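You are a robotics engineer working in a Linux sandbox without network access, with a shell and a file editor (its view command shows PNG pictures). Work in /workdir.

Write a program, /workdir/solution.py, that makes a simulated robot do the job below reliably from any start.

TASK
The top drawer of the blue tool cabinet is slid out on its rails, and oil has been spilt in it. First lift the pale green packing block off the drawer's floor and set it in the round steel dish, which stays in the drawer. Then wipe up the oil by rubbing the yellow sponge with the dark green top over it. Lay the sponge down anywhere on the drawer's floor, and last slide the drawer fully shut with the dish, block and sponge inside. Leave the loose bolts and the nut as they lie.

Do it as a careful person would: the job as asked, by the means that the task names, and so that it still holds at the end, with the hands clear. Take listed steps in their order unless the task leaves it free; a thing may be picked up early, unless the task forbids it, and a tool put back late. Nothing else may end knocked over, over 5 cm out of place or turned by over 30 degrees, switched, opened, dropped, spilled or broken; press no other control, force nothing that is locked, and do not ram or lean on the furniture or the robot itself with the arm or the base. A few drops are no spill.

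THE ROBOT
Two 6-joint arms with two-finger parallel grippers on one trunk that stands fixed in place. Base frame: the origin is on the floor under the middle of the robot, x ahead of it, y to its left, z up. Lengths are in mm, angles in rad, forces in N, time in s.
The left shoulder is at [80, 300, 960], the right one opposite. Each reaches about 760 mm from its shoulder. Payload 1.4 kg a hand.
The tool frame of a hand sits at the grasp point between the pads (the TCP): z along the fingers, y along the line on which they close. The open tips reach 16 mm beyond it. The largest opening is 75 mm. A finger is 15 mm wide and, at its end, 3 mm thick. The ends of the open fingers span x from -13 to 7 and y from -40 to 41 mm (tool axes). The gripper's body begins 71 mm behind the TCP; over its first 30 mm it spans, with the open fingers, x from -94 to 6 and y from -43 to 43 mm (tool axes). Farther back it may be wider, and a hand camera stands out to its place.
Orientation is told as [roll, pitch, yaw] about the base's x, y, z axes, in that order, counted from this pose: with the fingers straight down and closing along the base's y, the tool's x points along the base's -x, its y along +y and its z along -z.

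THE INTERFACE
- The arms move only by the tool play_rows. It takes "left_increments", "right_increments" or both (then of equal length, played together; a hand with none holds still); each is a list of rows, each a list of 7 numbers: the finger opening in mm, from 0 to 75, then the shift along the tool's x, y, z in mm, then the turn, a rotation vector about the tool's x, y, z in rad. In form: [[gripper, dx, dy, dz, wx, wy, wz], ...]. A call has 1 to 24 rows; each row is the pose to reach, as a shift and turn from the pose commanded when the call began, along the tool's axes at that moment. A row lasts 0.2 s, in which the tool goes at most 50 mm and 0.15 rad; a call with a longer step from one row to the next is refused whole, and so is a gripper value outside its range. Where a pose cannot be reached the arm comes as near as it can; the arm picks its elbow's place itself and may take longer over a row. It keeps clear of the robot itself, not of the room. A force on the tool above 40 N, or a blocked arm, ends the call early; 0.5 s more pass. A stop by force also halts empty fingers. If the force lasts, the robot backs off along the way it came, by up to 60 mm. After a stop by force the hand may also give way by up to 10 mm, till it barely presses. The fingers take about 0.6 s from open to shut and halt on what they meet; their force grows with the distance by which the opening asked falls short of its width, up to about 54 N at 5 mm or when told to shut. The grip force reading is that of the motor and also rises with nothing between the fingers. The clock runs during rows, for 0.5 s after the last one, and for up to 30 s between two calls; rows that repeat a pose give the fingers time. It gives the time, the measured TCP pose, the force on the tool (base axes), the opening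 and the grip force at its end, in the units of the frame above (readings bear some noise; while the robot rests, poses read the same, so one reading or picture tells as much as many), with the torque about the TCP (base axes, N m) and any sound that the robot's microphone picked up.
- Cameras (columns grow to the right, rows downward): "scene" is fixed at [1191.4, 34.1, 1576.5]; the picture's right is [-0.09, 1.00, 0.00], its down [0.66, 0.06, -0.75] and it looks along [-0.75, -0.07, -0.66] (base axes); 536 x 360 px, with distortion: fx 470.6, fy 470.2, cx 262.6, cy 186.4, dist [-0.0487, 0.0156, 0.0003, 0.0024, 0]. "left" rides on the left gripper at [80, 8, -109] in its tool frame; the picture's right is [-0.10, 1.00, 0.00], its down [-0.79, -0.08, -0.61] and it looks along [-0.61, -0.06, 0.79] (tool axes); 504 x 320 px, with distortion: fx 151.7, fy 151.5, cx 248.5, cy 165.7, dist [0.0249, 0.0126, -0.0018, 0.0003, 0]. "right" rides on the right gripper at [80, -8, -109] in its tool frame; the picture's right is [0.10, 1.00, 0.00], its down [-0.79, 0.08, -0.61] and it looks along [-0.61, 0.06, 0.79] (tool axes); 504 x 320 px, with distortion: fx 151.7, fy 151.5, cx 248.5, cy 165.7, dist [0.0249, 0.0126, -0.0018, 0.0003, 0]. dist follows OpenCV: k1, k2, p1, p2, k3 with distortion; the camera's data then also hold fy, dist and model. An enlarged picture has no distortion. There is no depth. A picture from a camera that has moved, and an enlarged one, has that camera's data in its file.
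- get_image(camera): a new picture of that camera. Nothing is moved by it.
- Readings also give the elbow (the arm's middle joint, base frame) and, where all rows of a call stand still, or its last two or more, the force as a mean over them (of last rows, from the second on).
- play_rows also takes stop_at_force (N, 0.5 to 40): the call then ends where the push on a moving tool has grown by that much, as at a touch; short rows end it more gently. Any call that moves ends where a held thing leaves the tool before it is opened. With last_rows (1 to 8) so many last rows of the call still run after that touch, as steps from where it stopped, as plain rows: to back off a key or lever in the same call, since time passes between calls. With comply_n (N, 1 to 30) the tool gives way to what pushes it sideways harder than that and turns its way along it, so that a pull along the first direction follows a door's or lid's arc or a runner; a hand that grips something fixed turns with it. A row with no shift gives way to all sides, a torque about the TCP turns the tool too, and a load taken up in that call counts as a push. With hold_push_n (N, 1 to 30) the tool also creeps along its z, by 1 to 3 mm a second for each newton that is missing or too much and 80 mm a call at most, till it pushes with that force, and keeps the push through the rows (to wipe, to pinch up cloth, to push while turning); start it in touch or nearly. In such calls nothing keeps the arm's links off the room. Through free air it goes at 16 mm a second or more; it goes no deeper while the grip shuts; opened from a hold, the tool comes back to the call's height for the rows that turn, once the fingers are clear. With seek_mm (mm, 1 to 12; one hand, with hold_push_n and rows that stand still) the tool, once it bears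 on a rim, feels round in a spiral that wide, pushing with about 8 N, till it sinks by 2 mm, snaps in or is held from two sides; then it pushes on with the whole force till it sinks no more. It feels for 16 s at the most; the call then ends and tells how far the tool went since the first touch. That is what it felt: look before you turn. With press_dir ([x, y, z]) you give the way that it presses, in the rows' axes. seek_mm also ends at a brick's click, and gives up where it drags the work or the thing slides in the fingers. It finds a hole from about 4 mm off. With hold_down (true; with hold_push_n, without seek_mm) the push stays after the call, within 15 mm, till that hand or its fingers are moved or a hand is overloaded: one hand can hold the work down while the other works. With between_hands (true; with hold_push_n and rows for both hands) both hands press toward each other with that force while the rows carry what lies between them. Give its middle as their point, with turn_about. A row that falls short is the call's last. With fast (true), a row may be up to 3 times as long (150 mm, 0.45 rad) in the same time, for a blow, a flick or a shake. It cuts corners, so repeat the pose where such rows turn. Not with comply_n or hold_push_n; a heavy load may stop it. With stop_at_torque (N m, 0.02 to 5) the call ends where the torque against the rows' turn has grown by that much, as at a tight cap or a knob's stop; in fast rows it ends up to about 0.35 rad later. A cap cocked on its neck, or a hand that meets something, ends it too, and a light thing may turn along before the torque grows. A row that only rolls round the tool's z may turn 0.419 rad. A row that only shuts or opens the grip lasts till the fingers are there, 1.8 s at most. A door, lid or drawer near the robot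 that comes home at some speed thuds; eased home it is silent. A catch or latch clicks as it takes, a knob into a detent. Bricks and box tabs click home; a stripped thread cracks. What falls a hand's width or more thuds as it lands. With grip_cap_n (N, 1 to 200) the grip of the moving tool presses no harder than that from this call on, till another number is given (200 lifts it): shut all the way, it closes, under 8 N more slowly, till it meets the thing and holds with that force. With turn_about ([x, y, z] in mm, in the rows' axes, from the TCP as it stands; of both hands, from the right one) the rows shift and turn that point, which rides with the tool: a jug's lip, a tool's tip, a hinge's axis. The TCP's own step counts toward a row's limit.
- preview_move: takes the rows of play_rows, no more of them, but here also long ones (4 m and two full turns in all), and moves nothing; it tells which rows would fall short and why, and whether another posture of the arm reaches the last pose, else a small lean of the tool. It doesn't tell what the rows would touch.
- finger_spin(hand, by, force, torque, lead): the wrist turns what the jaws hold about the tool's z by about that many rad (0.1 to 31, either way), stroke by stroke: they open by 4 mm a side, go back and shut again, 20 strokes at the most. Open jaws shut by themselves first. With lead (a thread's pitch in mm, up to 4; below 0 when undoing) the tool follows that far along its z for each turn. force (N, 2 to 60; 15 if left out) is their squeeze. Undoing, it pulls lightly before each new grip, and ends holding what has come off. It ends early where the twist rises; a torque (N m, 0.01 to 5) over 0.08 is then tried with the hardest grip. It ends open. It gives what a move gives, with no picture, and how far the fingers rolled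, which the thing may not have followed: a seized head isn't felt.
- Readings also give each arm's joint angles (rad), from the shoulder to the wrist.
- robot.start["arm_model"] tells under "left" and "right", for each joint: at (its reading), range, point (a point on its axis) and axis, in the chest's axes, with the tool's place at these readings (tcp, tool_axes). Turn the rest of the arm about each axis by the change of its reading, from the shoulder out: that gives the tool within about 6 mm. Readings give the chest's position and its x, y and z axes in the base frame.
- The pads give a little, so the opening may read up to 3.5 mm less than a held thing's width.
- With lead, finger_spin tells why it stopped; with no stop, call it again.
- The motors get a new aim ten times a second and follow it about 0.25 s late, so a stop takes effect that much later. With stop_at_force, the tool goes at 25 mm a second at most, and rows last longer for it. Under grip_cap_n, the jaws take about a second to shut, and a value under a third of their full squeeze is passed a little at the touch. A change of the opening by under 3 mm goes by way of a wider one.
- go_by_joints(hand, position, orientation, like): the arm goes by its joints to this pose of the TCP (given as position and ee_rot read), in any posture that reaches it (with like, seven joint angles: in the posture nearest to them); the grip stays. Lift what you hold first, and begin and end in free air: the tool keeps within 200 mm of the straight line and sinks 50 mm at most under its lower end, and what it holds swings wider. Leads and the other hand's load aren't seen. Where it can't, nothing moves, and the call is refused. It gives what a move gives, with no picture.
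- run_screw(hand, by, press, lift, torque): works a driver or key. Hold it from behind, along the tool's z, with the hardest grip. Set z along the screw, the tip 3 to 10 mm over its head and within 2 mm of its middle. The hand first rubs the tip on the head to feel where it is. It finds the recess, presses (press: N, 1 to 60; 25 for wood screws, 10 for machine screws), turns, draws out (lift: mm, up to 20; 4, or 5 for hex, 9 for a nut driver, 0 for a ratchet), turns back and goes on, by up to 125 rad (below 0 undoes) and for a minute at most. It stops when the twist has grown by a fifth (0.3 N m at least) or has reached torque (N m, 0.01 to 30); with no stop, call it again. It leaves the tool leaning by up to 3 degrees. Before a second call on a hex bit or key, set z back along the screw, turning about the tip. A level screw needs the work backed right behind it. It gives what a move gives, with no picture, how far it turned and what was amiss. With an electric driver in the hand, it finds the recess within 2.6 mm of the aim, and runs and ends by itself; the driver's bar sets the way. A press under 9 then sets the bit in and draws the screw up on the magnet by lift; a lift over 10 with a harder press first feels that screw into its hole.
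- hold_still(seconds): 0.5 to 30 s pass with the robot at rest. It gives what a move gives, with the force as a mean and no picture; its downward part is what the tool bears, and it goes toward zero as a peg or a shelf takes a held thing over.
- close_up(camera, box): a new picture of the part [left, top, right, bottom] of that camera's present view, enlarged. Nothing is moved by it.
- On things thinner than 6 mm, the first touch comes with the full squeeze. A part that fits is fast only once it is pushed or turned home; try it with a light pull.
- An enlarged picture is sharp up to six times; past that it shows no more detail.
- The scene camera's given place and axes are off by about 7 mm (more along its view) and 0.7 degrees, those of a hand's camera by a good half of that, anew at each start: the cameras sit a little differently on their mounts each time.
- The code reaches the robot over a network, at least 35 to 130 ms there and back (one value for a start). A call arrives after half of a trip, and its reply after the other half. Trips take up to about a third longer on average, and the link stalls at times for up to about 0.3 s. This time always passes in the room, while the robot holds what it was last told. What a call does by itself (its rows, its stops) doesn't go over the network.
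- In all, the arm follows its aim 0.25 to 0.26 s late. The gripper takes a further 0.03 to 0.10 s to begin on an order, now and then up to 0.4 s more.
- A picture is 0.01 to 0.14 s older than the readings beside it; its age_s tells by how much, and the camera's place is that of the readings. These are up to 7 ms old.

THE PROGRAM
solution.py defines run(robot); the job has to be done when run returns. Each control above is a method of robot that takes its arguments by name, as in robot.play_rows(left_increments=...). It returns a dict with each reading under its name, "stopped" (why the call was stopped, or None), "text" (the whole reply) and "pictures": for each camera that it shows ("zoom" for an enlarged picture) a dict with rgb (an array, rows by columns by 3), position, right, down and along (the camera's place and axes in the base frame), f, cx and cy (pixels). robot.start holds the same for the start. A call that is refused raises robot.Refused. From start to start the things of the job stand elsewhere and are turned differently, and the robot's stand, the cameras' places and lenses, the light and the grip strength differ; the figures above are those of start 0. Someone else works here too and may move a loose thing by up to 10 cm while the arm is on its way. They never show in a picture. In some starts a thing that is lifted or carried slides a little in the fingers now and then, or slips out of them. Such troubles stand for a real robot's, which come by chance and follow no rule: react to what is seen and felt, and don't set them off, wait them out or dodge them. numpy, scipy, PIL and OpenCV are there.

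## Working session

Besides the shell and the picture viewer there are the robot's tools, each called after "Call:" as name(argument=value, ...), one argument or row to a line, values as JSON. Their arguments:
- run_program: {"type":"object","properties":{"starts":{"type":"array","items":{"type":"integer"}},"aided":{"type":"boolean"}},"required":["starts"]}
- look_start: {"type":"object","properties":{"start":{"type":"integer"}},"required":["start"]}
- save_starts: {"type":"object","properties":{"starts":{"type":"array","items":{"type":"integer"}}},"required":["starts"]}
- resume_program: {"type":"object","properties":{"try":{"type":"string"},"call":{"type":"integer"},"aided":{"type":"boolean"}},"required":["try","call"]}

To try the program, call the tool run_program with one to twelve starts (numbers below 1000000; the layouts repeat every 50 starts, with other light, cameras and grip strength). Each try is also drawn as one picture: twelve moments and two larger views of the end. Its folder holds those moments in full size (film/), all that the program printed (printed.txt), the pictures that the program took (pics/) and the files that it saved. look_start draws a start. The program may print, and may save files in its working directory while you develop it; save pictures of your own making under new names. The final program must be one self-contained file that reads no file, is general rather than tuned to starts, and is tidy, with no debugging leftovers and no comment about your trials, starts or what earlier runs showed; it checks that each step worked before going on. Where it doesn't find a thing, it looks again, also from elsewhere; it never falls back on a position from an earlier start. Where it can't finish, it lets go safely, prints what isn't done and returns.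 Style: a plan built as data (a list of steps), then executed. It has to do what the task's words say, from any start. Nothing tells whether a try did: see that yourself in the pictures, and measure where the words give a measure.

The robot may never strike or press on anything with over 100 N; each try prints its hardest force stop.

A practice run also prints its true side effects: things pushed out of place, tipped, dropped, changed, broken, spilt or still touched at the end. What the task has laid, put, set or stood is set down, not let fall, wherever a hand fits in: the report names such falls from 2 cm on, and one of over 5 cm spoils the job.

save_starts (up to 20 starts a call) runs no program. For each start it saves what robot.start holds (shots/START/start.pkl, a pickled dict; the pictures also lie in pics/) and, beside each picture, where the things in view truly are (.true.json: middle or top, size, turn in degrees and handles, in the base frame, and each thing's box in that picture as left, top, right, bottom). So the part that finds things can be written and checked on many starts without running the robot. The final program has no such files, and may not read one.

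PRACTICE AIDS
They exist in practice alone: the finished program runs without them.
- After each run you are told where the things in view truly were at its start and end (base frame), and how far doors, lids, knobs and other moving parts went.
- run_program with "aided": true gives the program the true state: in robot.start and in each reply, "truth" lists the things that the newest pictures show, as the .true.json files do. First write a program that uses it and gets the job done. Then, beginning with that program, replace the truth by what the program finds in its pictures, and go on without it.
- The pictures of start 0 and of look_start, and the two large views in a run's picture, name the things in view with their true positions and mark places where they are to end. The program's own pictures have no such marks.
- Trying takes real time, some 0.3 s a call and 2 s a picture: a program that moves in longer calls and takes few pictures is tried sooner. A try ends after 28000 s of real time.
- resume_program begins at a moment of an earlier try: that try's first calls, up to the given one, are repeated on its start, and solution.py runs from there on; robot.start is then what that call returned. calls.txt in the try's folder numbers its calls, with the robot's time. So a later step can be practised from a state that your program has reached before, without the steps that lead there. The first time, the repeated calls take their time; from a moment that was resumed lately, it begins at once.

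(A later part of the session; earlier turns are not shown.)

```bash
cd /workdir; ls -la dev | head -80; wc -l dev/{kin,geo,see,arm,plan,job,trace}.py; cat dev/build.sh
```

```text
total 17284
drwxr-xr-x 3 agent agent    4096 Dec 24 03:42 .
drwxr-xr-x 7 agent agent    4096 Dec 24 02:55 ..
-rw-r--r-- 1 agent agent    1750 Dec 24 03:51 a.txt
-rw-r--r-- 1 agent agent    1825 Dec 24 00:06 a0
-rw-r--r-- 1 agent agent    1825 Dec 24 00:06 a1
-rw-r--r-- 1 agent agent   50067 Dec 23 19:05 all.txt
-rw-r--r-- 1 agent agent    8320 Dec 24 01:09 arm.py
-rw-r--r-- 1 agent agent    1645 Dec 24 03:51 b.txt
-rw-r--r-- 1 agent agent     168 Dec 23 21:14 build.sh
-rw-r--r-- 1 agent agent     659 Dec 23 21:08 c1.py
-rw-r--r-- 1 agent agent    1262 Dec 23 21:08 c2.py
-rw-r--r-- 1 agent agent    1127 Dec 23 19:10 common.py
-rw-r--r-- 1 agent agent    3669 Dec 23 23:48 e10.py
-rw-r--r-- 1 agent agent    2565 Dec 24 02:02 e11.py
-rw-r--r-- 1 agent agent    3550 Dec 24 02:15 e12.py
-rw-r--r-- 1 agent agent    2103 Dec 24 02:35 e13.py
-rw-r--r-- 1 agent agent    2116 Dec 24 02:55 e14.py
-rw-r--r-- 1 agent agent     390 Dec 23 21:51 ed.py
-rw-r--r-- 1 agent agent    2014 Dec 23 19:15 exp1.py
-rw-r--r-- 1 agent agent    9172 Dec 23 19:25 exp2.py
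-rw-r--r-- 1 agent agent    2108 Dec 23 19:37 exp3.py
-rw-r--r-- 1 agent agent    2552 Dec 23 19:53 exp4.py
-rw-r--r-- 1 agent agent    2625 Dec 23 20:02 exp5.py
-rw-r--r-- 1 agent agent    3297 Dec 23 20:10 exp6.py
-rw-r--r-- 1 agent agent    2183 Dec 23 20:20 exp7.py
-rw-r--r-- 1 agent agent    2692 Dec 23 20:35 exp8.py
-rw-r--r-- 1 agent agent    3090 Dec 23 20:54 exp9.py
-rw-r--r-- 1 agent agent    1633 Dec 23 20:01 f2.py
-rw-r--r-- 1 agent agent     645 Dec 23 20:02 f3.py
-rw-r--r-- 1 agent agent     369 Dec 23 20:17 f4.py
-rw-r--r-- 1 agent agent    1534 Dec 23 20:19 f5.py
-rw-r--r-- 1 agent agent     893 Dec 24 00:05 f6.py
-rw-r--r-- 1 agent agent     917 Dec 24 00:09 f7.py
-rw-r--r-- 1 agent agent    1436 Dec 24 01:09 f8.py
-rw-r--r-- 1 agent agent    1344 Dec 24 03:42 f9.py
-rw-r--r-- 1 agent agent    1703 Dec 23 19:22 feas.py
-rw-r--r-- 1 agent agent    4821 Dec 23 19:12 fitdims.py
-rw-r--r-- 1 agent agent    4996 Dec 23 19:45 fitdims2.py
-rw-r--r-- 1 agent agent    9433 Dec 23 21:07 fits.pkl
-rw-r--r-- 1 agent agent     850 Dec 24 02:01 g1.py
-rw-r--r-- 1 agent agent    1380 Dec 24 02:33 g2.py
-rw-r--r-- 1 agent agent     425 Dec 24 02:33 g3.py
-rw-r--r-- 1 agent agent     804 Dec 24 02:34 g4.py
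-rw-r--r-- 1 agent agent    5161 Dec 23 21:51 geo.py
-rw-r--r-- 1 agent agent    2770 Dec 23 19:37 hand0.py
-rw-r--r-- 1 agent agent   17258 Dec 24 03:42 job.py
-rw-r--r-- 1 agent agent    4423 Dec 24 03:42 kin.py
-rw-r--r-- 1 agent agent    1970 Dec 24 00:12 l1.py
-rw-r--r-- 1 agent agent    1036 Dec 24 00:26 l2.py
-rw-r--r-- 1 agent agent    1463 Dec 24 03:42 lib.py
-rw-r--r-- 1 agent agent    1012 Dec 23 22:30 m1.py
-rw-r--r-- 1 agent agent    1056 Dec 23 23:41 m2.py
-rw-r--r-- 1 agent agent    1013 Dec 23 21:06 o1.py
-rw-r--r-- 1 agent agent     994 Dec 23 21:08 o2.py
drwxr-xr-x 4 agent agent    4096 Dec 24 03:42 old
-rw-r--r-- 1 agent agent    2653 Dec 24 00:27 p1.py
-rw-r--r-- 1 agent agent   16204 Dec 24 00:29 p2.py
-rw-r--r-- 1 agent agent    2033 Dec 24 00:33 p3.py
-rw-r--r-- 1 agent agent    6512 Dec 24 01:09 p4.py
-rw-r--r-- 1 agent agent   28043 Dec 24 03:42 p5.py
-rw-r--r-- 1 agent agent    2205 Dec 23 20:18 pinch0.py
-rw-r--r-- 1 agent agent   15476 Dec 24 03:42 plan.py
-rw-r--r-- 1 agent agent    1073 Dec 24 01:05 r1.py
-rw-r--r-- 1 agent agent     713 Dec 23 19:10 rect.py
-rw-r--r-- 1 agent agent   19194 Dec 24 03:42 see.py
-rw-r--r-- 1 agent agent    1152 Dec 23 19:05 sheet.py
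-rw-r--r-- 1 agent agent 2690409 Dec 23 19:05 sheet0.png
-rw-r--r-- 1 agent agent 2630284 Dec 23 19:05 sheet1.png
-rw-r--r-- 1 agent agent 2553897 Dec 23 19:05 sheet2.png
-rw-r--r-- 1 agent agent 2571972 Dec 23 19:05 sheet3.png
-rw-r--r-- 1 agent agent 2668759 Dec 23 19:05 sheet4.png
-rw-r--r-- 1 agent agent 1529669 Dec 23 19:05 sheet5.png
-rw-r--r-- 1 agent agent    1708 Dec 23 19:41 t1.py
-rw-r--r-- 1 agent agent    1528 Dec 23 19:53 t2.py
-rw-r--r-- 1 agent agent     513 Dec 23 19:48 t3.py
-rw-r--r-- 1 agent agent    1485 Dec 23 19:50 t4.py
-rw-r--r-- 1 agent agent     694 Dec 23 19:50 t5.py
-rw-r--r-- 1 agent agent     552 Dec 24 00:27 t6.py
-rw-r--r-- 1 agent agent     801 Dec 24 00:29 t7.py
   86 dev/kin.py
  106 dev/geo.py
  345 dev/see.py
  156 dev/arm.py
  290 dev/plan.py
  384 dev/job.py
   57 dev/trace.py
 1424 total
cd /workdir/dev; cat kin.py geo.py see.py arm.py plan.py job.py $@ > ../solution.py; python -m py_compile ../solution.py && rm -rf ../__pycache__; wc -l ../solution.py
```

```bash
cd /workdir; cat dev/job.py
```

```text
DROPS = 25
LEVEL_WIDTH, WIDTH_LOSS = 38.7, 17.0


class Site:
    """What the cameras have shown of the drawer and of the things in it."""

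    def __init__(self, robot, hands):
        self.robot, self.hands = robot, hands
        self.drawer, self.correction, self.view = None, (np.zeros(3), np.zeros(3)), None
        self.things, self.dish, self.in_scene = {}, None, set()
        self.floor, self.oil = None, None
        self.spill, self.zone, self.wet, self.rounds = None, False, False, 0
        self.tried = []

    def obstacles(self, without=None):
        posts = [] if self.floor is None else self.floor.posts(self.drawer)
        for name, thing in self.things.items():
            length, width, height = SIZES[name]
            if name != without:
                ends = thing.world(np.outer([-0.5, 0.5], [length - width + 5, 0, 0]))
                posts += [(x, y, 0.6 * width, height) for x, y, _ in ends]
        return Obstacles(self.drawer, self.dish, posts)

    def free_floor(self, name, points):
        """How far these points of the floor are from the walls and from all things but one."""
        return np.minimum(self.obstacles(name).distance(points + 6 * UP), np.linalg.norm(points - self.dish, axis=-1) - DISH_RADIUS)

    def scene_view(self):
        view = View(self.robot.get_image(camera="scene")["pictures"]["scene"])
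        for hand in self.hands:
            view.cover(hand.outline(), 10)
        return view

    def find_drawer(self):
        found = find_drawer(self.scene_view())
        if found is not None:
            self.drawer, *self.correction = found
        return found is not None

    def look(self):
        """Take in the drawer and whatever the scene camera shows in it."""
        self.view = self.scene_view().corrected(*self.correction)
        slid = find_slide(self.view, self.drawer)
        if abs(slid - self.drawer.slid) > 4:
            self.drawer.slid = slid
        self.in_scene = {name for name in ("dish", *SIZES) if self.drawer.slid < 200 and self.sight(name, self.view)}

    def sight(self, name, view, tcp=None):
        found = find_dish(view, self.drawer) if name == "dish" else find_thing(view, self.drawer, name, tcp)
        if found is None:
            return False
        if name == "dish":
            self.dish = found
        elif self.dish is not None and np.linalg.norm(found.centre - self.dish) < DISH_RADIUS:
            self.things[name] = find_thing(view, self.drawer, name, tcp, DISH_BASE) or found
        else:
            self.things[name] = found
        return True

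    def surveys(self, spots):
        """Views from a hand's camera above each of these spots in turn."""
        for spot in spots:
            hand, pos, rot, ease = plan_survey(self.hands, self.obstacles(), spot)
            if ease > 25:
                hand.opening = OPEN
                hand.go(self.obstacles(), pos, rot, margin=35, within=15)
                view, tcp = hand.view(), hand.pos
                hand.park(self.obstacles())
                yield view, tcp

    def floor_spots(self):
        return self.drawer.world([[80 - self.drawer.slid / 2, v, FLOOR] for v in (0, -190, 190)])

    def locate(self, name):
        """Make sure of a thing's place, from above if the scene camera doesn't show it."""
        if name not in self.in_scene and not any(self.sight(name, *seen) for seen in self.surveys(self.floor_spots())):
            raise Setback(f"the {name} is not to be seen")

    def map_floor(self, view):
        rim = about_z(np.arange(16) * np.pi / 8)[:, :, 0] * DISH_RADIUS + self.dish
        solids = [np.vstack([rim, rim + DISH_HEIGHT * UP])]
        solids += [thing.world(corners(SIZES[name] * [-0.5, -0.5, 0], SIZES[name] * [0.5, 0.5, 1])) for name, thing in self.things.items()]
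        return FloorMap(view, self.drawer, solids)

    def find_oil(self):
        """Bring up to date which cells of the floor are oily; those that don't show count as they were last seen."""
        spots = self.floor_spots() if self.spill is None else [self.floor.points(self.spill, self.drawer).mean(0)]
        for view, _ in itertools.chain([(self.view, None)], self.surveys(spots)):
            floor = self.map_floor(view)
            spill = None if self.rounds else floor.spill()
            if spill is not None:
                self.spill = spill if self.spill is None else self.spill | spill
                self.zone, self.wet = self.zone | floor.near(spill, 20), self.wet | spill
            if self.spill is not None:
                floor.sort_out(self.zone)
                self.wet = floor.traces(self.zone) | (self.wet & ~(floor.shown & (self.rounds > 0)))
                self.floor, self.oil = floor, floor.points(self.wet, self.drawer)
                if (self.wet & ~floor.shown).sum() < max(DROPS, (self.wet & floor.shown).sum()):
                    return
        if self.spill is None:
            raise Setback("the oil is not to be seen")


class Job:
    def __init__(self, robot):
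        self.hands = [Hand(robot, side) for side in ("left", "right")]
        self.site = Site(robot, self.hands)
        self.hand, self.hold = None, None
        self.ready, self.pushed_home = False, False

    def stand_back(self):
        """Set down what is held, take the hands away and look."""
        for hand in self.hands:
            if hand.load is not None:
                if hand.width > 4:
                    hand.touch_down()
                self.release()
        if self.site.drawer is not None:
            for hand in self.hands:
                hand.park(self.site.obstacles())
        if self.ready:
            self.site.look()

    def get_ready(self):
        if not self.site.find_drawer():
            for hand in self.hands:
                hand.line(np.minimum(hand.pos + 80 * UP, [np.inf, np.inf, 1100]))
            raise Setback("the drawer is not to be seen")
        for hand in self.hands:
            hand.park(self.site.obstacles())
            hand.calibrate(self.site.obstacles())
        self.ready = self.site.find_drawer()

    def is_ready(self):
        return self.ready

    def resight(self, name, tolerance):
        """Look at a thing with the hand's camera, and tie the hand's readings to where it shows."""
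        hand, known = self.hand, self.site.things[name]
        seen = find_thing(hand.view(), self.site.drawer, name, hand.pos)
        if seen is None:
            return None
        if seen.axes[:, 0] @ known.axes[:, 0] < 0:
            seen.axes = about_z(np.pi) @ seen.axes
        change = seen.centre - known.centre
        if np.linalg.norm(change) > tolerance or seen.axes[:, 0] @ known.axes[:, 0] < np.cos(0.35):
            raise Setback(f"the {name} is no longer where it was")
        hand.register(change - seen.rise * UP)
        known.axes = seen.axes
        return np.linalg.norm(change)

    def reach(self, name, hand, hold, ease):
        """Bring the open fingers just above a thing, guided by the hand's camera."""
        if ease < SAFE:
            raise Setback(f"no hand has room at the {name}")
        self.hand, self.hold, hand.opening = hand, hold, max(hold.opening, PEEK)
        thing, obstacles = self.site.things[name], self.site.obstacles(name)
        height = SIZES[name][2] - hold.offset[2] + tip_depth(hold.axes, hand.opening) + 11
        pos, rot = hold.at(thing.centre, thing.axes)
        self.site.tried.append((hand.side, thing.centre, rot))
        hand.go(self.site.obstacles(), hand.standoff(obstacles, pos, rot, height + 25), rot)
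        if self.resight(name, 32) is None:
            raise Setback(f"the hand's camera doesn't show the {name}")
        pos, rot = hold.at(thing.centre, thing.axes)
        if hand.kin.inverse(pos, rot)[1] < -0.04:
            raise Setback(f"the {name} lies farther off than it seemed")
        hand.go(obstacles, pos + (height + 12) * UP, rot, margin=10)
        for _ in range(4):
            pos, rot = hold.at(thing.centre, thing.axes)
            hand.settle(pos + height * UP, rot)
            if (self.resight(name, 18) or 0) < 2.5:
                break
        return hold.at(thing.centre, thing.axes)

    def drag(self, name, way):
        """Press the fingertips on a thing and take it along the floor."""
        plan, goals = plan_drag(self.hands, self.site, name, way)
        if not goals:
            raise Setback(f"no hand can move the {name} from where it lies")
        pos, rot = self.reach(name, *plan)
        hand, force = self.hand, PRESSES[name].force
        hand.grip(self.hold.opening)
        hand.settle(pos + (SIZES[name][2] - PRESSES[name].height + 4) * UP, rot, 2)
        hand.touch_down()
        hand.play([hand.pos] * 8, push=force)
        for goal in goals:
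            for _ in range(2):
                if np.linalg.norm((goal - hand.pos)[:2]) > 6:
                    hand.line(np.r_[goal[:2], hand.pos[2]], rot, step=4, push=force)
        self.stand_back()
        self.site.locate(name)

    def fetch(self, name):
        """How a hand can take a thing for its work, after moving it to a roomier place if need be; else None."""
        for moves_left in range(4, -1, -1):
            self.site.find_oil()
            grasps = Grasps(self.hands, self.site, name)
            if not grasps.options:
                return None
            plan = grasps.best()
            way = plan_route(self.site, name, grasps.prospects) if plan[2] < SAFE + 1 and moves_left else []
            if len(way) < 2:
                return plan if plan[2] >= SAFE else None
            if name == "block":
                self.site.zone = self.site.zone | self.site.floor.near(self.site.floor.along(way, self.site.drawer), 35)
            self.drag(name, way)

    def close_on(self, name, pos, rot):
        """Lower the fingers round a thing and close them."""
        hand = self.hand
        hand.line(pos + 8 * UP, rot, step=5)
        hand.settle(pos + (4 if name == "block" else 0) * UP, rot, 2)
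        if name == "block":
            hand.touch_down()
        if hand.pos[2] > pos[2] + 9:
            raise Setback(f"the fingers didn't get down beside the {name}")
        hand.load = self.hold.load(SIZES[name])
        hand.grip(0.0, GRIPS[name].force)
        if hand.width < 28:
            raise Setback(f"the fingers have no good hold on the {name}")

    def release(self):
        self.hand.load = None
        self.hand.grip(self.hold.opening)

    def pick_block(self):
        """The block's sloping sides slip from all but a level grip, which is the one that reads widest."""
        plan = self.fetch("block")
        if plan is None:
            raise Setback("no hand can take the block to the dish")
        pos, rot = self.reach("block", *plan)
        leans, lean, misfit = np.linspace(-0.11, 0.11, 23), 0.0, 0.0
        for tries_left in range(4, -1, -1):
            self.close_on("block", pos, turn(lean * np.cross(rot[:, 1], UP)) @ rot)
            if self.hand.width > LEVEL_WIDTH - 0.45 or not tries_left:
                break
            misfit += (self.hand.width - LEVEL_WIDTH + WIDTH_LOSS * np.abs(leans - lean)) ** 2
            lean = leans[misfit.argmin()]
            self.release()
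        self.hand.rise(25)
        if self.hand.width < LEVEL_WIDTH - 2:
            raise Setback("the block is slipping")

    def place_block(self):
        hand, site = self.hand, self.site
        for tolerance in (0, 4, 4, 8):
            pos, rot, ease = plan_block_place(hand, self.hold, site)
            if ease < SAFE:
                raise Setback("the hand has no room in the dish")
            hand.go(site.obstacles("block"), pos + (DISH_HEIGHT - DISH_BASE + 16) * UP, rot, margin=14)
            dish = find_dish(hand.view(), site.drawer, site.dish)
            if dish is None:
                dish = find_dish(site.scene_view().corrected(*site.correction), site.drawer, site.dish)
            if dish is None:
                raise Setback("the dish is not to be seen")
            change = dish - site.dish
            if np.linalg.norm(change) < 15:
                break
            site.dish = dish
        hand.settle(pos + change + (DISH_HEIGHT - DISH_BASE + 10) * UP, rot, 3)
        hand.line(pos + change + 8 * UP, rot, step=6)
        hand.touch_down()
        self.hold.opening = min(hand.width + 14, OPEN)
        self.release()

    def block_in_dish(self):
        self.site.locate("dish")
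        self.site.locate("block")
        return np.linalg.norm(self.site.things["block"].centre - self.site.dish) < DISH_FLOOR - 20

    def wipe_oil(self):
        """Wipe with the sponge in the fingers, or under the fingertips where no grip on it reaches all of the oil."""
        plan = self.fetch("sponge")
        for action in (self.rub, self.shove_sponge_aside) if plan is None else (lambda: self.pick_sponge(plan), self.wipe, self.lay_sponge):
            action()

    def pick_sponge(self, plan):
        self.close_on("sponge", *self.reach("sponge", *plan))
        self.hand.rise(18)
        if self.hand.width < 22:
            raise Setback("the sponge is slipping")

    def wipe(self):
        hand, obstacles = self.hand, self.site.obstacles("sponge")
        lanes, rot, ease = plan_wipe(hand, self.hold, self.site)
        if ease < SAFE - 12:
            raise Setback("the hand has no room over the oil")
        for start, end in [*lanes, *lanes[-2::-1]]:
            hand.go(obstacles, start + 16 * UP, rot, margin=12, within=6)
            hand.line(start + 2 * UP, rot, step=5)
            hand.touch_down()
            hand.line(np.r_[end[:2], hand.pos[2]] + 10 * (end - start) / np.linalg.norm(end - start), rot, step=8)
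            hand.rise(20)
        self.site.rounds += 1

    def lay_sponge(self):
        hand = self.hand
        pos, rot, ease = plan_aside(hand, self.hold, self.site)
        if ease < SAFE:
            raise Setback("there is no free place for the sponge")
        hand.go(self.site.obstacles("sponge"), pos + 14 * UP, rot, margin=12)
        hand.line(pos + 4 * UP, rot, step=5)
        hand.touch_down()
        self.release()

    def rub(self):
        site = self.site
        zigzag = np.concatenate([lane[::1 if index % 2 else -1] for index, lane in enumerate(wipe_lanes(site))])
        way = plan_route(site, "sponge", lambda cells: 25 - np.linalg.norm(cells - zigzag[0], axis=1))
        if np.linalg.norm(way[0] - way[-1]) > 60:
            self.drag("sponge", way)
        self.drag("sponge", np.vstack([site.things["sponge"].centre, zigzag, zigzag[-2::-1]]))
        site.rounds += 1

    def shove_sponge_aside(self):
        site = self.site
        way = plan_route(site, "sponge", lambda cells: 12 + out_of_sight(site, cells, site.things["sponge"].axes))
        if len(way) > 1:
            self.drag("sponge", way)

    def oil_gone(self):
        self.site.locate("sponge")
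        self.site.find_oil()
        return self.site.rounds > 0 and len(self.site.oil) < DROPS * self.site.rounds

    def push_drawer(self):
        drawer, out = self.site.drawer, self.site.drawer.axes[:, 0]
        hand, pos, rot, ease = plan_push(self.hands, self.site)
        if ease < SAFE:
            raise Setback("no hand can follow the drawer in")
        hand.opening = 0.0
        hand.go(self.site.obstacles(), pos + 45 * out, rot, within=3)
        home = pos - (TRAVEL - drawer.slid) * out
        hand.line(pos - 15 * out, rot, step=5)
        for _ in range(14):
            if (hand.pos - home) @ out > 50:
                hand.line(home + max((hand.pos - home) @ out - 40, 35) * out, rot, step=8)
                drawer.slid = TRAVEL - (hand.pos - home) @ out
        for _ in range(14):
            before = (hand.pos - home) @ out
            hand.line(home + (before - 10) * out, rot, step=3)
            if before - (hand.pos - home) @ out < 4 and before < 25:
                self.pushed_home, drawer.slid = True, TRAVEL
                break
        hand.line(hand.pos + 60 * out, rot)

    def drawer_shut(self):
        return self.pushed_home and self.site.drawer.slid > TRAVEL - 25


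Step = collections.namedtuple("Step", "aim actions done tries")

PLAN = [
    Step("find the open drawer", [Job.get_ready], Job.is_ready, 3),
    Step("set the packing block in the dish", [Job.pick_block, Job.place_block], Job.block_in_dish, 8),
    Step("wipe up the oil and lay the sponge down", [Job.wipe_oil], Job.oil_gone, 8),
    Step("slide the drawer shut", [Job.push_drawer], Job.drawer_shut, 3),
]


def carry_out(job, step, troubles):
    """Work at a step until a look shows it done; the hands are empty and clear at each look."""
    for tries_left in range(step.tries, -1, -1):
        try:
            job.stand_back()
            if step.done(job):
                return True
            for action in step.actions if tries_left else []:
                action(job)
        except troubles as trouble:
            print(f"Trying to {step.aim}: {trouble}")
    return False


def run(robot):
    job = Job(robot)
    for index, step in enumerate(PLAN):
        if not carry_out(job, step, (Setback, robot.Refused)):
            print("Not done: " + "; ".join(left.aim for left in PLAN[index:]))
            return
    print("The job is done.")
```

```bash
cd /workdir; cat dev/plan.py; cat dev/arm.py
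```

```text
PAD = np.array([[x, y, z] for y in (-0.5, 0.5) for z, back in ((16, -11), (6, -16), (-4, -22), (-14, -30))
                for x in np.linspace(back, 7, 4)])
SAFE, PEEK = 4.0, 45.0


def choices(*values):
    return np.stack(np.meshgrid(*values, indexing="ij"), -1).reshape(-1, len(values))


# A grip is chosen among rows of (yaw, pitch, roll, shift lengthways, shift across) in the frame of the thing.
Grip = collections.namedtuple("Grip", "opening height bite force rows")
Press = collections.namedtuple("Press", "opening height force span scales")
GRIPS = {"block": Grip(54.0, 1, 5, 20, choices([0, np.pi], np.linspace(-0.85, 0.85, 35), [0], [-8, 0, 8], [0])),
         "sponge": Grip(OPEN, 6, 24, 8, choices([0, np.pi], np.linspace(-0.85, 0.85, 19), [-0.12, 0, 0.12], [-16, -8, 0, 8, 16], [0]))}
PRESSES = {"block": Press(0.0, 15, 5, np.array([np.pi, 1.0, 0.7, 16, 3]), [0.4, 0.3, 7, 2]),
           "sponge": Press(30.0, 17, 6, np.array([np.pi, 1.0, 0.5, 22, 10]), [0.45, 0.12, 8, 4])}


class Hold:
    """Poses of a hand in the frame of the thing that it takes, whose origin lies on the floor."""

    def __init__(self, offset, axes, opening):
        self.offset, self.axes, self.opening = offset, axes, opening

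    @classmethod
    def of(cls, rows, opening, height, bite):
        """With the fingertips at a height, and the lowest `bite` of the pads centred on each row's shift."""
        axes = tool_axes(*rows[:, :3].T)
        pad = PAD @ np.swapaxes(axes, 1, 2)
        weight = np.maximum(pad[..., 2:].min(1, keepdims=True) + bite - pad[..., 2:], 0)
        middle = (weight * pad).sum(1) / weight.sum(1)
        return cls(np.c_[rows[:, 3:] - middle[:, :2], height + tip_depth(axes, opening)], axes, opening)

    def __getitem__(self, index):
        return Hold(self.offset[index], self.axes[index], self.opening)

    def at(self, centre, axes):
        pos = centre + apply(axes, self.offset)
        return pos, np.broadcast_to(axes @ self.axes, pos.shape + (3,)).copy()

    def load(self, size):
        """Balls in the tool's frame that stand for the thing held."""
        radius = size[2] / 2
        centres = choices([-1, 0, 1], [-1, 1], [0]) * (size / 2 - radius + 2) + radius * UP
        return np.c_[(centres - self.offset) @ self.axes, np.full(len(centres), radius)]


def comfort(hand, obstacles, pos, rot, opening, rise=40.0):
    """The gap round a hand that comes down to a pose; below SAFE, and falling steeply, where it can't."""
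    gap, room = hand.clearance(obstacles, pos, rot, opening)
    room = np.minimum(room, hand.kin.inverse(pos + rise * UP, rot)[1])
    return np.minimum(gap, 15) + 2 * np.minimum(gap - SAFE, 0) + 600 * np.minimum(room, 0) + 60 * np.minimum(room - 0.1, 0)


def strain(values, scales):
    return np.square(values / np.asarray(scales)).sum(-1)


def staleness(hand, site, name, rot):
    """How much these turns of a hand repeat those that were tried on a thing where it lies now."""
    return 6 * sum(np.maximum(1 - np.linalg.norm(rot - tried, axis=(-2, -1)) / 0.5, 0) for side, centre, tried in site.tried
                   if side == hand.side and np.linalg.norm(centre - site.things[name].centre) < 20)


def best_of(hands, rate, low, high):
    """The hand and the point of a box with the best merit, and their comfort; `rate` gives both."""
    found = [(*search(lambda x: rate(hand, x)[0], low, high), hand) for hand in hands]
    x, _, hand = max(found, key=lambda entry: entry[1])
    return hand, x[None], rate(hand, x[None])[1][0]


def in_dish(site, x):
    """Poses of the block on the dish's floor, from its turn, two tilts and a shift."""
    axes = turn(np.c_[x[:, 1:3], 0 * x[:, 0]]) @ about_z(x[:, 0]) @ site.things["block"].axes
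    return site.dish + np.c_[x[:, 3:5], DISH_BASE + np.abs(axes[:, 2, :2]) @ SIZES["block"][:2] / 2], axes


def dish_comfort(hand, site, hold, x):
    """The comfort of setting the block in the dish in these ways, and what speaks against each."""
    return comfort(hand, site.obstacles("block"), *hold.at(*in_dish(site, x)), 48.0, 55), strain(x, [1.8, 0.17, 0.17, 8, 8])


def plan_block_place(hand, hold, site):
    def rate(hand, x):
        ease, cost = dish_comfort(hand, site, hold, x)
        return ease - cost, ease

    span = np.array([np.pi, 0.35, 0.35, 14, 14])
    _, x, ease = best_of([hand], rate, -span, span)
    centre, axes = in_dish(site, x)
    return *hold.at(centre[0], axes[0]), ease


def wipe_lanes(site):
    """Where the sponge's middle goes: lanes across the drawer, from the innermost outward, each with its two ends."""
    oil, lanes = site.drawer.local(site.oil), []
    middle, half = (oil[:, 0].min() + oil[:, 0].max()) / 2, max(np.ptp(oil[:, 0]) / 2 - 18, 8)
    for u in middle + np.linspace(-half, half, int(half / 9) + 2):
        band = oil[np.abs(oil[:, 0] - u) < 20, 1]
        if len(band):
            across = (band.min() + band.max()) / 2 + max(np.ptp(band) / 2 + 3, 35) * np.linspace(-1, 1, 21)
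            points = site.drawer.world(choices([min(u, FRONT - site.drawer.slid - 60)], across, [FLOOR]))
            points = points[site.free_floor("sponge", points) > 54]
            lanes += [points[[0, -1]]] if len(points) > 3 else []
    if not lanes:
        raise Setback("the sponge has no room on the oil")
    return np.array(lanes)


def wipe_comfort(hand, site, hold, turns, lanes):
    """The comfort of wiping with the sponge turned by these angles, and what speaks against each."""
    obstacles, axes = site.obstacles("sponge"), about_z(turns) @ site.things["sponge"].axes
    return np.min([comfort(hand, obstacles, *hold.at(end, axes), 45.0, 20) for end in lanes.reshape(-1, 3)], 0), (turns / 1.8) ** 2


def plan_wipe(hand, hold, site):
    """The hand's lanes and its turn for wiping. It trails the sponge behind it, since a pushed sponge jams."""
    turns, lanes = np.linspace(-np.pi, np.pi, 181), wipe_lanes(site)
    ease, cost = wipe_comfort(hand, site, hold, turns, lanes)
    best = np.argmax(ease - cost)
    lanes, rots = hold.at(lanes, about_z(turns[best]) @ site.things["sponge"].axes)
    middle, rot = lanes.mean((0, 1)), rots[0, 0]
    levers = hand.kin.joints(hand.kin.inverse(middle, rot)[0])[1:3] - middle
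    leaning = (levers[:, 2] * [1, 6]) @ levers
    return lanes if leaning @ (lanes[0, 1] - lanes[0, 0]) > 0 else lanes[:, ::-1], rot, ease[best]


class Grasps:
    """The grips of each hand with which the work on a thing can be done, wherever they may take it."""

    def __init__(self, hands, site, name):
        self.site, self.name, self.options = site, name, []
        grip, turns = GRIPS[name], np.linspace(-np.pi, np.pi, 25)
        holds = Hold.of(grip.rows, grip.opening, grip.height, grip.bite)
        for hand in hands:
            if name == "block":
                star = np.array([[0, 0], [1, 0], [0, 1], [-1, 0], [0, -1]])
                ways = np.array([[angle, *0.2 * tilt, *12 * shift] for angle in turns for tilt in star for shift in star])
                ease, cost = dish_comfort(hand, site, holds[:, None], ways)
            else:
                lanes = wipe_lanes(site)
                ease, cost = wipe_comfort(hand, site, holds[:, None], turns, lanes[[0, len(lanes) // 2, -1]])
            work, merit = ease.max(1), 0.3 * (ease - cost).max(1) - strain(grip.rows[:, 1:4], [0.45, 0.08, 8])
            self.options += [(hand, holds[i], work[i], merit[i]) for i in np.flatnonzero(work > SAFE - 4)]

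    def rate(self, options, centres, axes):
        obstacles = self.site.obstacles(self.name)
        return np.array([np.minimum(comfort(hand, obstacles, *hold.at(centres, axes), hold.opening), work + 4)
                         for hand, hold, work, _ in options])

    def best(self):
        """The hand, the hold and their comfort for taking the thing where it lies."""
        thing = self.site.things[self.name]
        ease = self.rate(self.options, thing.centre, thing.axes)
        merit = [merit - staleness(hand, self.site, self.name, thing.axes @ hold.axes) for hand, hold, _, merit in self.options]
        index = np.argmax(ease + 4 * np.minimum(ease - SAFE - 1, 0) + merit)
        return *self.options[index][:2], ease[index]

    def prospects(self, centres):
        """How well the thing could be taken at these places, though it turned a little on the way."""
        some, axes = self.options[::len(self.options) // 70 + 1], self.site.things[self.name].axes
        merit = 0.4 * np.minimum([[option[3]] for option in some], 0)
        return np.min([(self.rate(some, centres, about_z(slip) @ axes) + merit).max(0) for slip in (-0.1, 0.1)], 0)


def gap_to(points, name, centres, axes):
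    """How far a thing's outline stays from the nearest of some points on the floor."""
    beyond = np.abs((points - centres[:, None]) @ axes)[..., :2] - SIZES[name][:2] / 2
    return (np.linalg.norm(np.maximum(beyond, 0), axis=-1) + np.minimum(beyond.max(-1), 0)).min(1)


def footing(site, name, centres, axes):
    """The free floor round a thing's outline."""
    inset = choices([-1, 0, 1], [-1, 0, 1], [0]) * (SIZES[name] / 2 - 10)
    return site.free_floor(name, centres[:, None] + inset @ np.swapaxes(axes, -1, -2)).min(1) - 12


def plan_route(site, name, appeal):
    """The corners of a way along the floor to an appealing place: short, clear of things, and dry for the block."""
    thing, drawer = site.things[name], site.drawer
    u, v, _ = drawer.local(thing.centre)
    us, vs = np.arange(FACE + 40 + (u - FACE) % 10, FRONT, 10), np.arange((v + SIDE) % 10 - SIDE, SIDE, 10)
    cells = drawer.world(choices(us, vs, [FLOOR]))
    gap = footing(site, name, cells, thing.axes)
    toll = 1 + np.maximum(12 - gap, 0) / 8 + np.maximum(-gap, 0) + np.maximum(40 - site.floor.room(cells, drawer), 0) / 20
    if name == "block":
        dry = gap_to(site.oil[::len(site.oil) // 400 + 1], name, cells, thing.axes)
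        toll += np.maximum(14 - dry, 0) / 8 + np.maximum(2 - dry, 0) / 2
    first, second = spatial.KDTree(cells).query_pairs(23, output_type="ndarray").T
    steps = np.linalg.norm(cells[first] - cells[second], axis=1) * (toll[first] + toll[second]) / 2
    start = np.linalg.norm(cells - thing.centre, axis=1).argmin()
    cost, before = csgraph.dijkstra(sparse.csr_matrix((steps, (first, second)), (len(cells),) * 2), False, start, True)
    worth = ndimage.minimum_filter(appeal(cells).reshape(len(us), len(vs)), 3).ravel()
    way = [np.argmax(np.minimum(worth, 12) + 3 * np.minimum(worth - SAFE - 1, 0) - cost / 30 - 2 * toll)]
    while before[way[0]] >= 0:
        way.insert(0, before[way[0]])
    bends = cv2.approxPolyDP(cells[way, :2].astype(np.float32), 4, False)[:, 0]
    return np.c_[bends, np.full(len(bends), FLOOR)]


def plan_drag(hands, site, name, way):
    """Fingertips on top of a thing, and the hand's positions for following as much of a way as it can."""
    thing, press, obstacles = site.things[name], PRESSES[name], site.obstacles(name)
    legs = np.linspace(way[:-1], way[1:], 9, axis=1)[:, 1:]
    stations = legs.reshape(-1, 3)[np.linspace(3, 8 * len(legs) - 1, 5).astype(int)]

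    def holds(x):
        return Hold.of(x, press.opening, press.height, 2)

    def rate(hand, x):
        pos, rot = holds(x).at(thing.centre, thing.axes)
        ease = np.minimum(comfort(hand, obstacles, pos, rot, press.opening), comfort(hand, obstacles, pos + 15 * UP, rot, PEEK))
        along = np.maximum([comfort(hand, obstacles, pos + station - thing.centre, rot, press.opening) for station in stations], -25)
        cost = staleness(hand, site, name, rot) + strain(x[:, 1:], press.scales)
        return ease + 4 * np.minimum(ease - SAFE - 1, 0) + along.mean(0) + 0.5 * along.min(0) - cost, ease

    hand, x, ease = best_of(hands, rate, -press.span, press.span)
    places, rots = holds(x)[0].at(legs, thing.axes)
    able = comfort(hand, obstacles, places, rots, press.opening) > SAFE - 4
    return (hand, holds(x)[0], ease), [leg[fits][-1] for leg, fits in zip(places, able) if fits.any()]


def out_of_sight(site, centres, axes):
    """How far short the sponge falls of leaving the spill's place in full view of the scene camera."""
    spill = site.floor.points(site.spill, site.drawer)
    sight, spill = site.view.position - spill.mean(0), spill[::len(spill) // 60 + 1]
    return np.minimum(gap_to(np.vstack([spill, spill + sight * SIZES["sponge"][2] / sight[2]]), "sponge", centres, axes) - 25, 0)


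def plan_aside(hand, hold, site):
    """Where to lay the sponge down: nearby, on floor that is seen to be free, and off the spill's place."""
    held, drawer = hand.rot @ hold.axes.T, site.drawer
    here, axes = (hand.pos - held @ hold.offset) * [1, 1, 0] + FLOOR * UP, about_z(np.arctan2(held[1, 0], held[0, 0]))

    def placed(x):
        return drawer.world(np.c_[x[:, 1:], np.full(len(x), FLOOR)]), about_z(x[:, 0]) @ axes

    def rate(hand, x):
        centres, turned = placed(x)
        ease = np.minimum(comfort(hand, site.obstacles("sponge"), *hold.at(centres, turned), hold.opening),
                          footing(site, "sponge", centres, turned) - 6)
        hidden = np.minimum(site.floor.room(centres, drawer) - 50, 0) + out_of_sight(site, centres, turned)
        return ease + 3 * np.minimum(ease - SAFE - 2, 0) + 0.5 * hidden - strain(centres - here, 100) - (x[:, 0] / 0.7) ** 2, ease

    _, x, ease = best_of([hand], rate, [-1.9, FACE + 60, 60 - SIDE], [1.9, FRONT - drawer.slid - 35, SIDE - 50])
    centres, turned = placed(x)
    return *hold.at(centres[0], turned[0]), ease


def plan_push(hands, site):
    """A pose of the shut fingertips on the handle, from which the arm can follow the drawer all the way in."""
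    drawer, shut = site.drawer, copy.copy(site.drawer)
    shut.slid = TRAVEL

    def poses(x, u):
        rot = tool_axes(drawer.heading + np.pi + x[:, 1], -x[:, 2], x[:, 3])
        return drawer.world(np.c_[np.full(len(x), u), x[:, 0], np.full(len(x), HANDLE_Z)]) - apply(rot, [-2, 0, TIP]), rot

    def rate(hand, x):
        stations = np.linspace(HANDLE - drawer.slid + 45, HANDLE - TRAVEL - 40, 4)
        room = np.min([hand.kin.inverse(*poses(x, u))[1] for u in stations], 0)
        gap = np.minimum(hand.clearance(site.obstacles(), *poses(x, HANDLE - drawer.slid + 25), 0.0)[0],
                         hand.clearance(Obstacles(shut), *poses(x, HANDLE - TRAVEL + 25), 0.0)[0])
        ease = np.minimum(gap, 20) + 600 * np.minimum(room, 0)
        return ease + 100 * np.minimum(room, 0.25) - strain(x - [0, 0, 0.9, 0], [150, 0.26, 0.17, 0.15]), ease

    hand, x, ease = best_of(hands, rate, [-260, -0.8, 0.6, -0.5], [260, 0.8, 1.3, 0.5])
    pos, rot = poses(x, HANDLE - drawer.slid)
    return hand, pos[0], rot[0], ease


def plan_survey(hands, obstacles, spot):
    """A pose from which a hand's camera looks down on a spot."""

    def poses(x):
        rot = tool_axes(*x[:, :3].T)
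        return spot + x[:, 3:] - apply(rot, [80, 0, -109]), rot

    def rate(hand, x):
        pos, rot = poses(x)
        gap, room = hand.clearance(obstacles, pos, rot, OPEN, landing=False)
        aim = -(apply(rot, [-0.3, 0, 0.95]) * x[:, 3:]).sum(1) / np.linalg.norm(x[:, 3:], axis=1)
        ease = np.minimum(gap, 45) + 600 * np.minimum(room - 0.1, 0)
        return ease + 60 * aim - strain(x[:, 3:], [40, 40, 100]), ease

    hand, x, ease = best_of(hands, rate, [-np.pi, -0.9, -0.6, -200, -200, 220], [np.pi, 0.9, 0.6, 200, 200, 400])
    pos, rot = poses(x)
    return hand, pos[0], rot[0], ease


class Setback(Exception):
    """A step went wrong; it may be tried afresh."""


class Hand:
    """One arm. Its poses are told in the scene camera's frame, from which its readings differ by `shift`."""

    def __init__(self, robot, side):
        self.robot, self.side, self.kin = robot, side, Kinematics(robot.start, side)
        self.opening, self.load, self.parked = OPEN, None, False
        self.shift, self.mount = np.zeros(3), np.zeros(3)
        self.note(robot.start)

    def note(self, reply):
        pos, self.rot = tool_pose(reply, self.side)
        self.pos, self.force = pos - self.shift, np.array(reply[self.side + "_force"])
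        self.width, self.text = reply[self.side + "_width"], reply.get("text", "")

    def register(self, change):
        self.shift, self.pos, self.kin.base = self.shift + change, self.pos - change, self.kin.base - change

    def outline(self):
        """Groups of balls that enclose the fingers, the gripper, what it holds, its camera and the arm."""
        balls, count = hand_balls(self.width), len(FINGER)
        groups = [balls[:count], balls[count:2 * count], balls[2 * count:-4], balls[-4:]]
        groups[:0] = [] if self.load is None else [self.load]
        joints = self.kin.joints(self.kin.inverse(self.pos, self.rot)[0])
        return ([np.c_[group[:, :3] @ self.rot.T + self.pos, group[:, 3]] for group in groups]
                + [np.c_[joints[i:i + 2], [42, 42]] for i in range(3)])

    def view(self):
        view = View(self.robot.get_image(camera=self.side)["pictures"][self.side])
        view = view.corrected(np.zeros(3), self.rot @ self.mount - self.shift)
        view.cover(self.outline()[:-4], 2)
        return view

    def clearance(self, obstacles, pos, rot, opening, landing=True):
        """Per pose: the least gap (mm) to the obstacles, and the room (rad) left in the joints.

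        In a landing the fingertips and what they hold may come down to the floor."""
        balls = hand_balls(opening)
        may_land = balls[:, 2] > -30
        if self.load is not None:
            balls, may_land = np.vstack([balls, self.load]), np.r_[may_land, [True] * len(self.load)]
        posture, room = self.kin.inverse(pos, rot)
        _, elbow, pitch, wrist = np.moveaxis(self.kin.joints(posture), -2, 0)
        arm = np.stack([wrist, pitch, 0.7 * pitch + 0.3 * elbow], -2)
        points = np.concatenate([pos[..., None, :] + balls[:, :3] @ np.swapaxes(rot, -1, -2), arm], -2)
        floor = np.where(np.r_[may_land & landing, [False] * 3], np.inf, points[..., 2] - FLOOR)
        sizes = np.r_[balls[:, 3] + 0.05 * np.linalg.norm(balls[:, [0, 2]], axis=1), [ARM_RADIUS] * 3]
        return (np.minimum(obstacles.distance(points), floor) - sizes).min(-1), room

    def play(self, positions, rotations=None, push=None, **options):
        """Pass through these poses, pressing down with `push` newtons if given."""
        positions = np.atleast_2d(positions)
        rotations = np.broadcast_to(self.rot if rotations is None else rotations, (len(positions), 3, 3))
        positions = self.kin.within_reach(positions, rotations)
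        pos, rot, self.parked = self.pos, self.rot, False
        for first in range(0, len(positions), 24):
            places, axes = positions[first:first + 24], rotations[first:first + 24]
            rows = np.c_[np.full(len(places), self.opening), (places - pos) @ rot, Rotation.from_matrix(rot.T @ axes).as_rotvec()]
            if push:
                options.update(hold_push_n=push, press_dir=(-UP @ rot).tolist())
            reply = self.robot.play_rows(**{self.side + "_increments": rows.tolist()}, **options)
            self.note(reply)
            if reply["stopped"]:
                raise Setback(f"the {self.side} arm stopped: {reply['stopped']}")
            pos, rot = places[-1], axes[-1]

    def line(self, pos, rot=None, step=15.0, **options):
        spin = Rotation.from_matrix((self.rot if rot is None else rot) @ self.rot.T).as_rotvec()
        count = int(max(np.linalg.norm(pos - self.pos) / step, np.linalg.norm(spin) * 180 / step)) + 1
        share = np.arange(1, count + 1)[:, None] / count
        self.play(self.pos + share * (pos - self.pos), turn(share * spin) @ self.rot, **options)

    def settle(self, pos, rot, within=1.5):
        """Go to a pose and work off what friction and sag leave of the way."""
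        for _ in range(5):
            self.line(pos, rot, step=5)
            if np.linalg.norm((pos - self.pos) * [1, 1, 0.5]) < within:
                break

    def rise(self, height):
        goal, rot = self.pos + height * UP, self.rot
        for _ in range(3):
            if goal[2] - self.pos[2] > 5:
                self.line(goal, rot, step=7)

    def touch_down(self):
        """Sink until the hand, or what it holds, bears lightly on something."""
        for _ in range(8):
            height = self.pos[2]
            self.play([self.pos] * 7, push=3)
            if height - self.pos[2] < 6:
                break

    def grip(self, opening, force=200):
        self.opening = opening
        self.play([self.pos] * 6, grip_cap_n=force)

    def route(self, obstacles, goal, margin=25.0):
        """Go to a posture by the joints, with the shoulder raised wherever the way would pass too near."""
        here = self.kin.inverse(self.pos, self.rot)[0]
        share, lifts = np.linspace(0, 1, 31), np.arange(0, 0.7, 0.01)
        direct, raised = here + share[:, None] * (goal - here), np.array([0, -1, 0, 0, 0, 0])
        poses = self.kin.forward(direct[:, None] + lifts[:, None] * raised)
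        gap = self.clearance(obstacles, *poses, max(self.opening, self.width), landing=False)[0]
        along = np.r_[0, np.cumsum(np.linalg.norm(np.diff(poses[0][:, 0], axis=0), axis=1))]
        need = np.minimum(margin, np.minimum(gap[0, 0] + 0.25 * along, gap[-1, 0] + 0.25 * (along[-1] - along)) - 3)
        lift = np.where(gap < need[:, None], lifts + lifts[1], 0).max(1)
        lift = np.minimum(np.maximum.accumulate(lift), np.maximum.accumulate(lift[::-1])[::-1])
        path = np.vstack([here, direct + lift[:, None] * raised, goal])
        pos, rot = self.kin.forward(path)
        turned = Rotation.from_matrix(rot[1:] @ np.swapaxes(rot[:-1], 1, 2)).magnitude()
        rows = np.r_[0, np.cumsum(np.maximum(np.linalg.norm(np.diff(pos, axis=0), axis=1) / margin, turned / 0.1))]
        at = np.linspace(0, rows[-1], int(rows[-1]) + 3)[1:]
        self.play(*self.kin.forward(np.stack([np.interp(at, rows, joint) for joint in path.T], 1)))

    def go(self, obstacles, pos, rot, margin=25.0, within=4.0):
        self.route(obstacles, self.kin.inverse(pos, rot)[0], margin)
        if np.linalg.norm(pos - self.pos) > within:
            self.settle(pos, rot, within)

    def standoff(self, obstacles, pos, rot, height):
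        """The position nearest to `height` above a pose that leaves a wide gap all round."""
        side = np.arange(-60, 61, 12)
        shifts = np.stack(np.meshgrid(side, side, np.arange(0, 150, 10)), -1).reshape(-1, 3)
        places = pos + height * UP + shifts
        gap, room = self.clearance(obstacles, places, np.tile(rot, (len(places), 1, 1)), max(self.opening, self.width))
        return places[np.argmax(6 * np.minimum(gap, 28) + 1500 * np.minimum(room, 0) - np.linalg.norm(shifts, axis=1))]

    def rest_posture(self, wrist=1.1):
        return np.array([0.3 if self.side == "left" else -0.3, -0.45, 2.0, wrist, 0, 0])

    def park(self, obstacles):
        """Rise clear of whatever is at the fingers, and go where the arm hides nothing."""
        if not self.parked:
            self.rise(50)
            self.route(obstacles, self.rest_posture())
            self.parked = True

    def calibrate(self, obstacles):
        """Learn how the camera sits on its mount, from the shut fingers seen against the ceiling."""
        self.opening = 0.0
        for wrist in (0.0, -0.3, 0.3):
            self.route(obstacles, self.rest_posture(wrist))
            view = self.view()
            offset = find_tips(view, self.pos + self.rot @ [7, 0, 15])
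            if offset is not None:
                self.mount -= offset @ view.axes[:2] @ self.rot
                break
        self.opening = OPEN
        self.route(obstacles, self.rest_posture())
        self.parked = True
```

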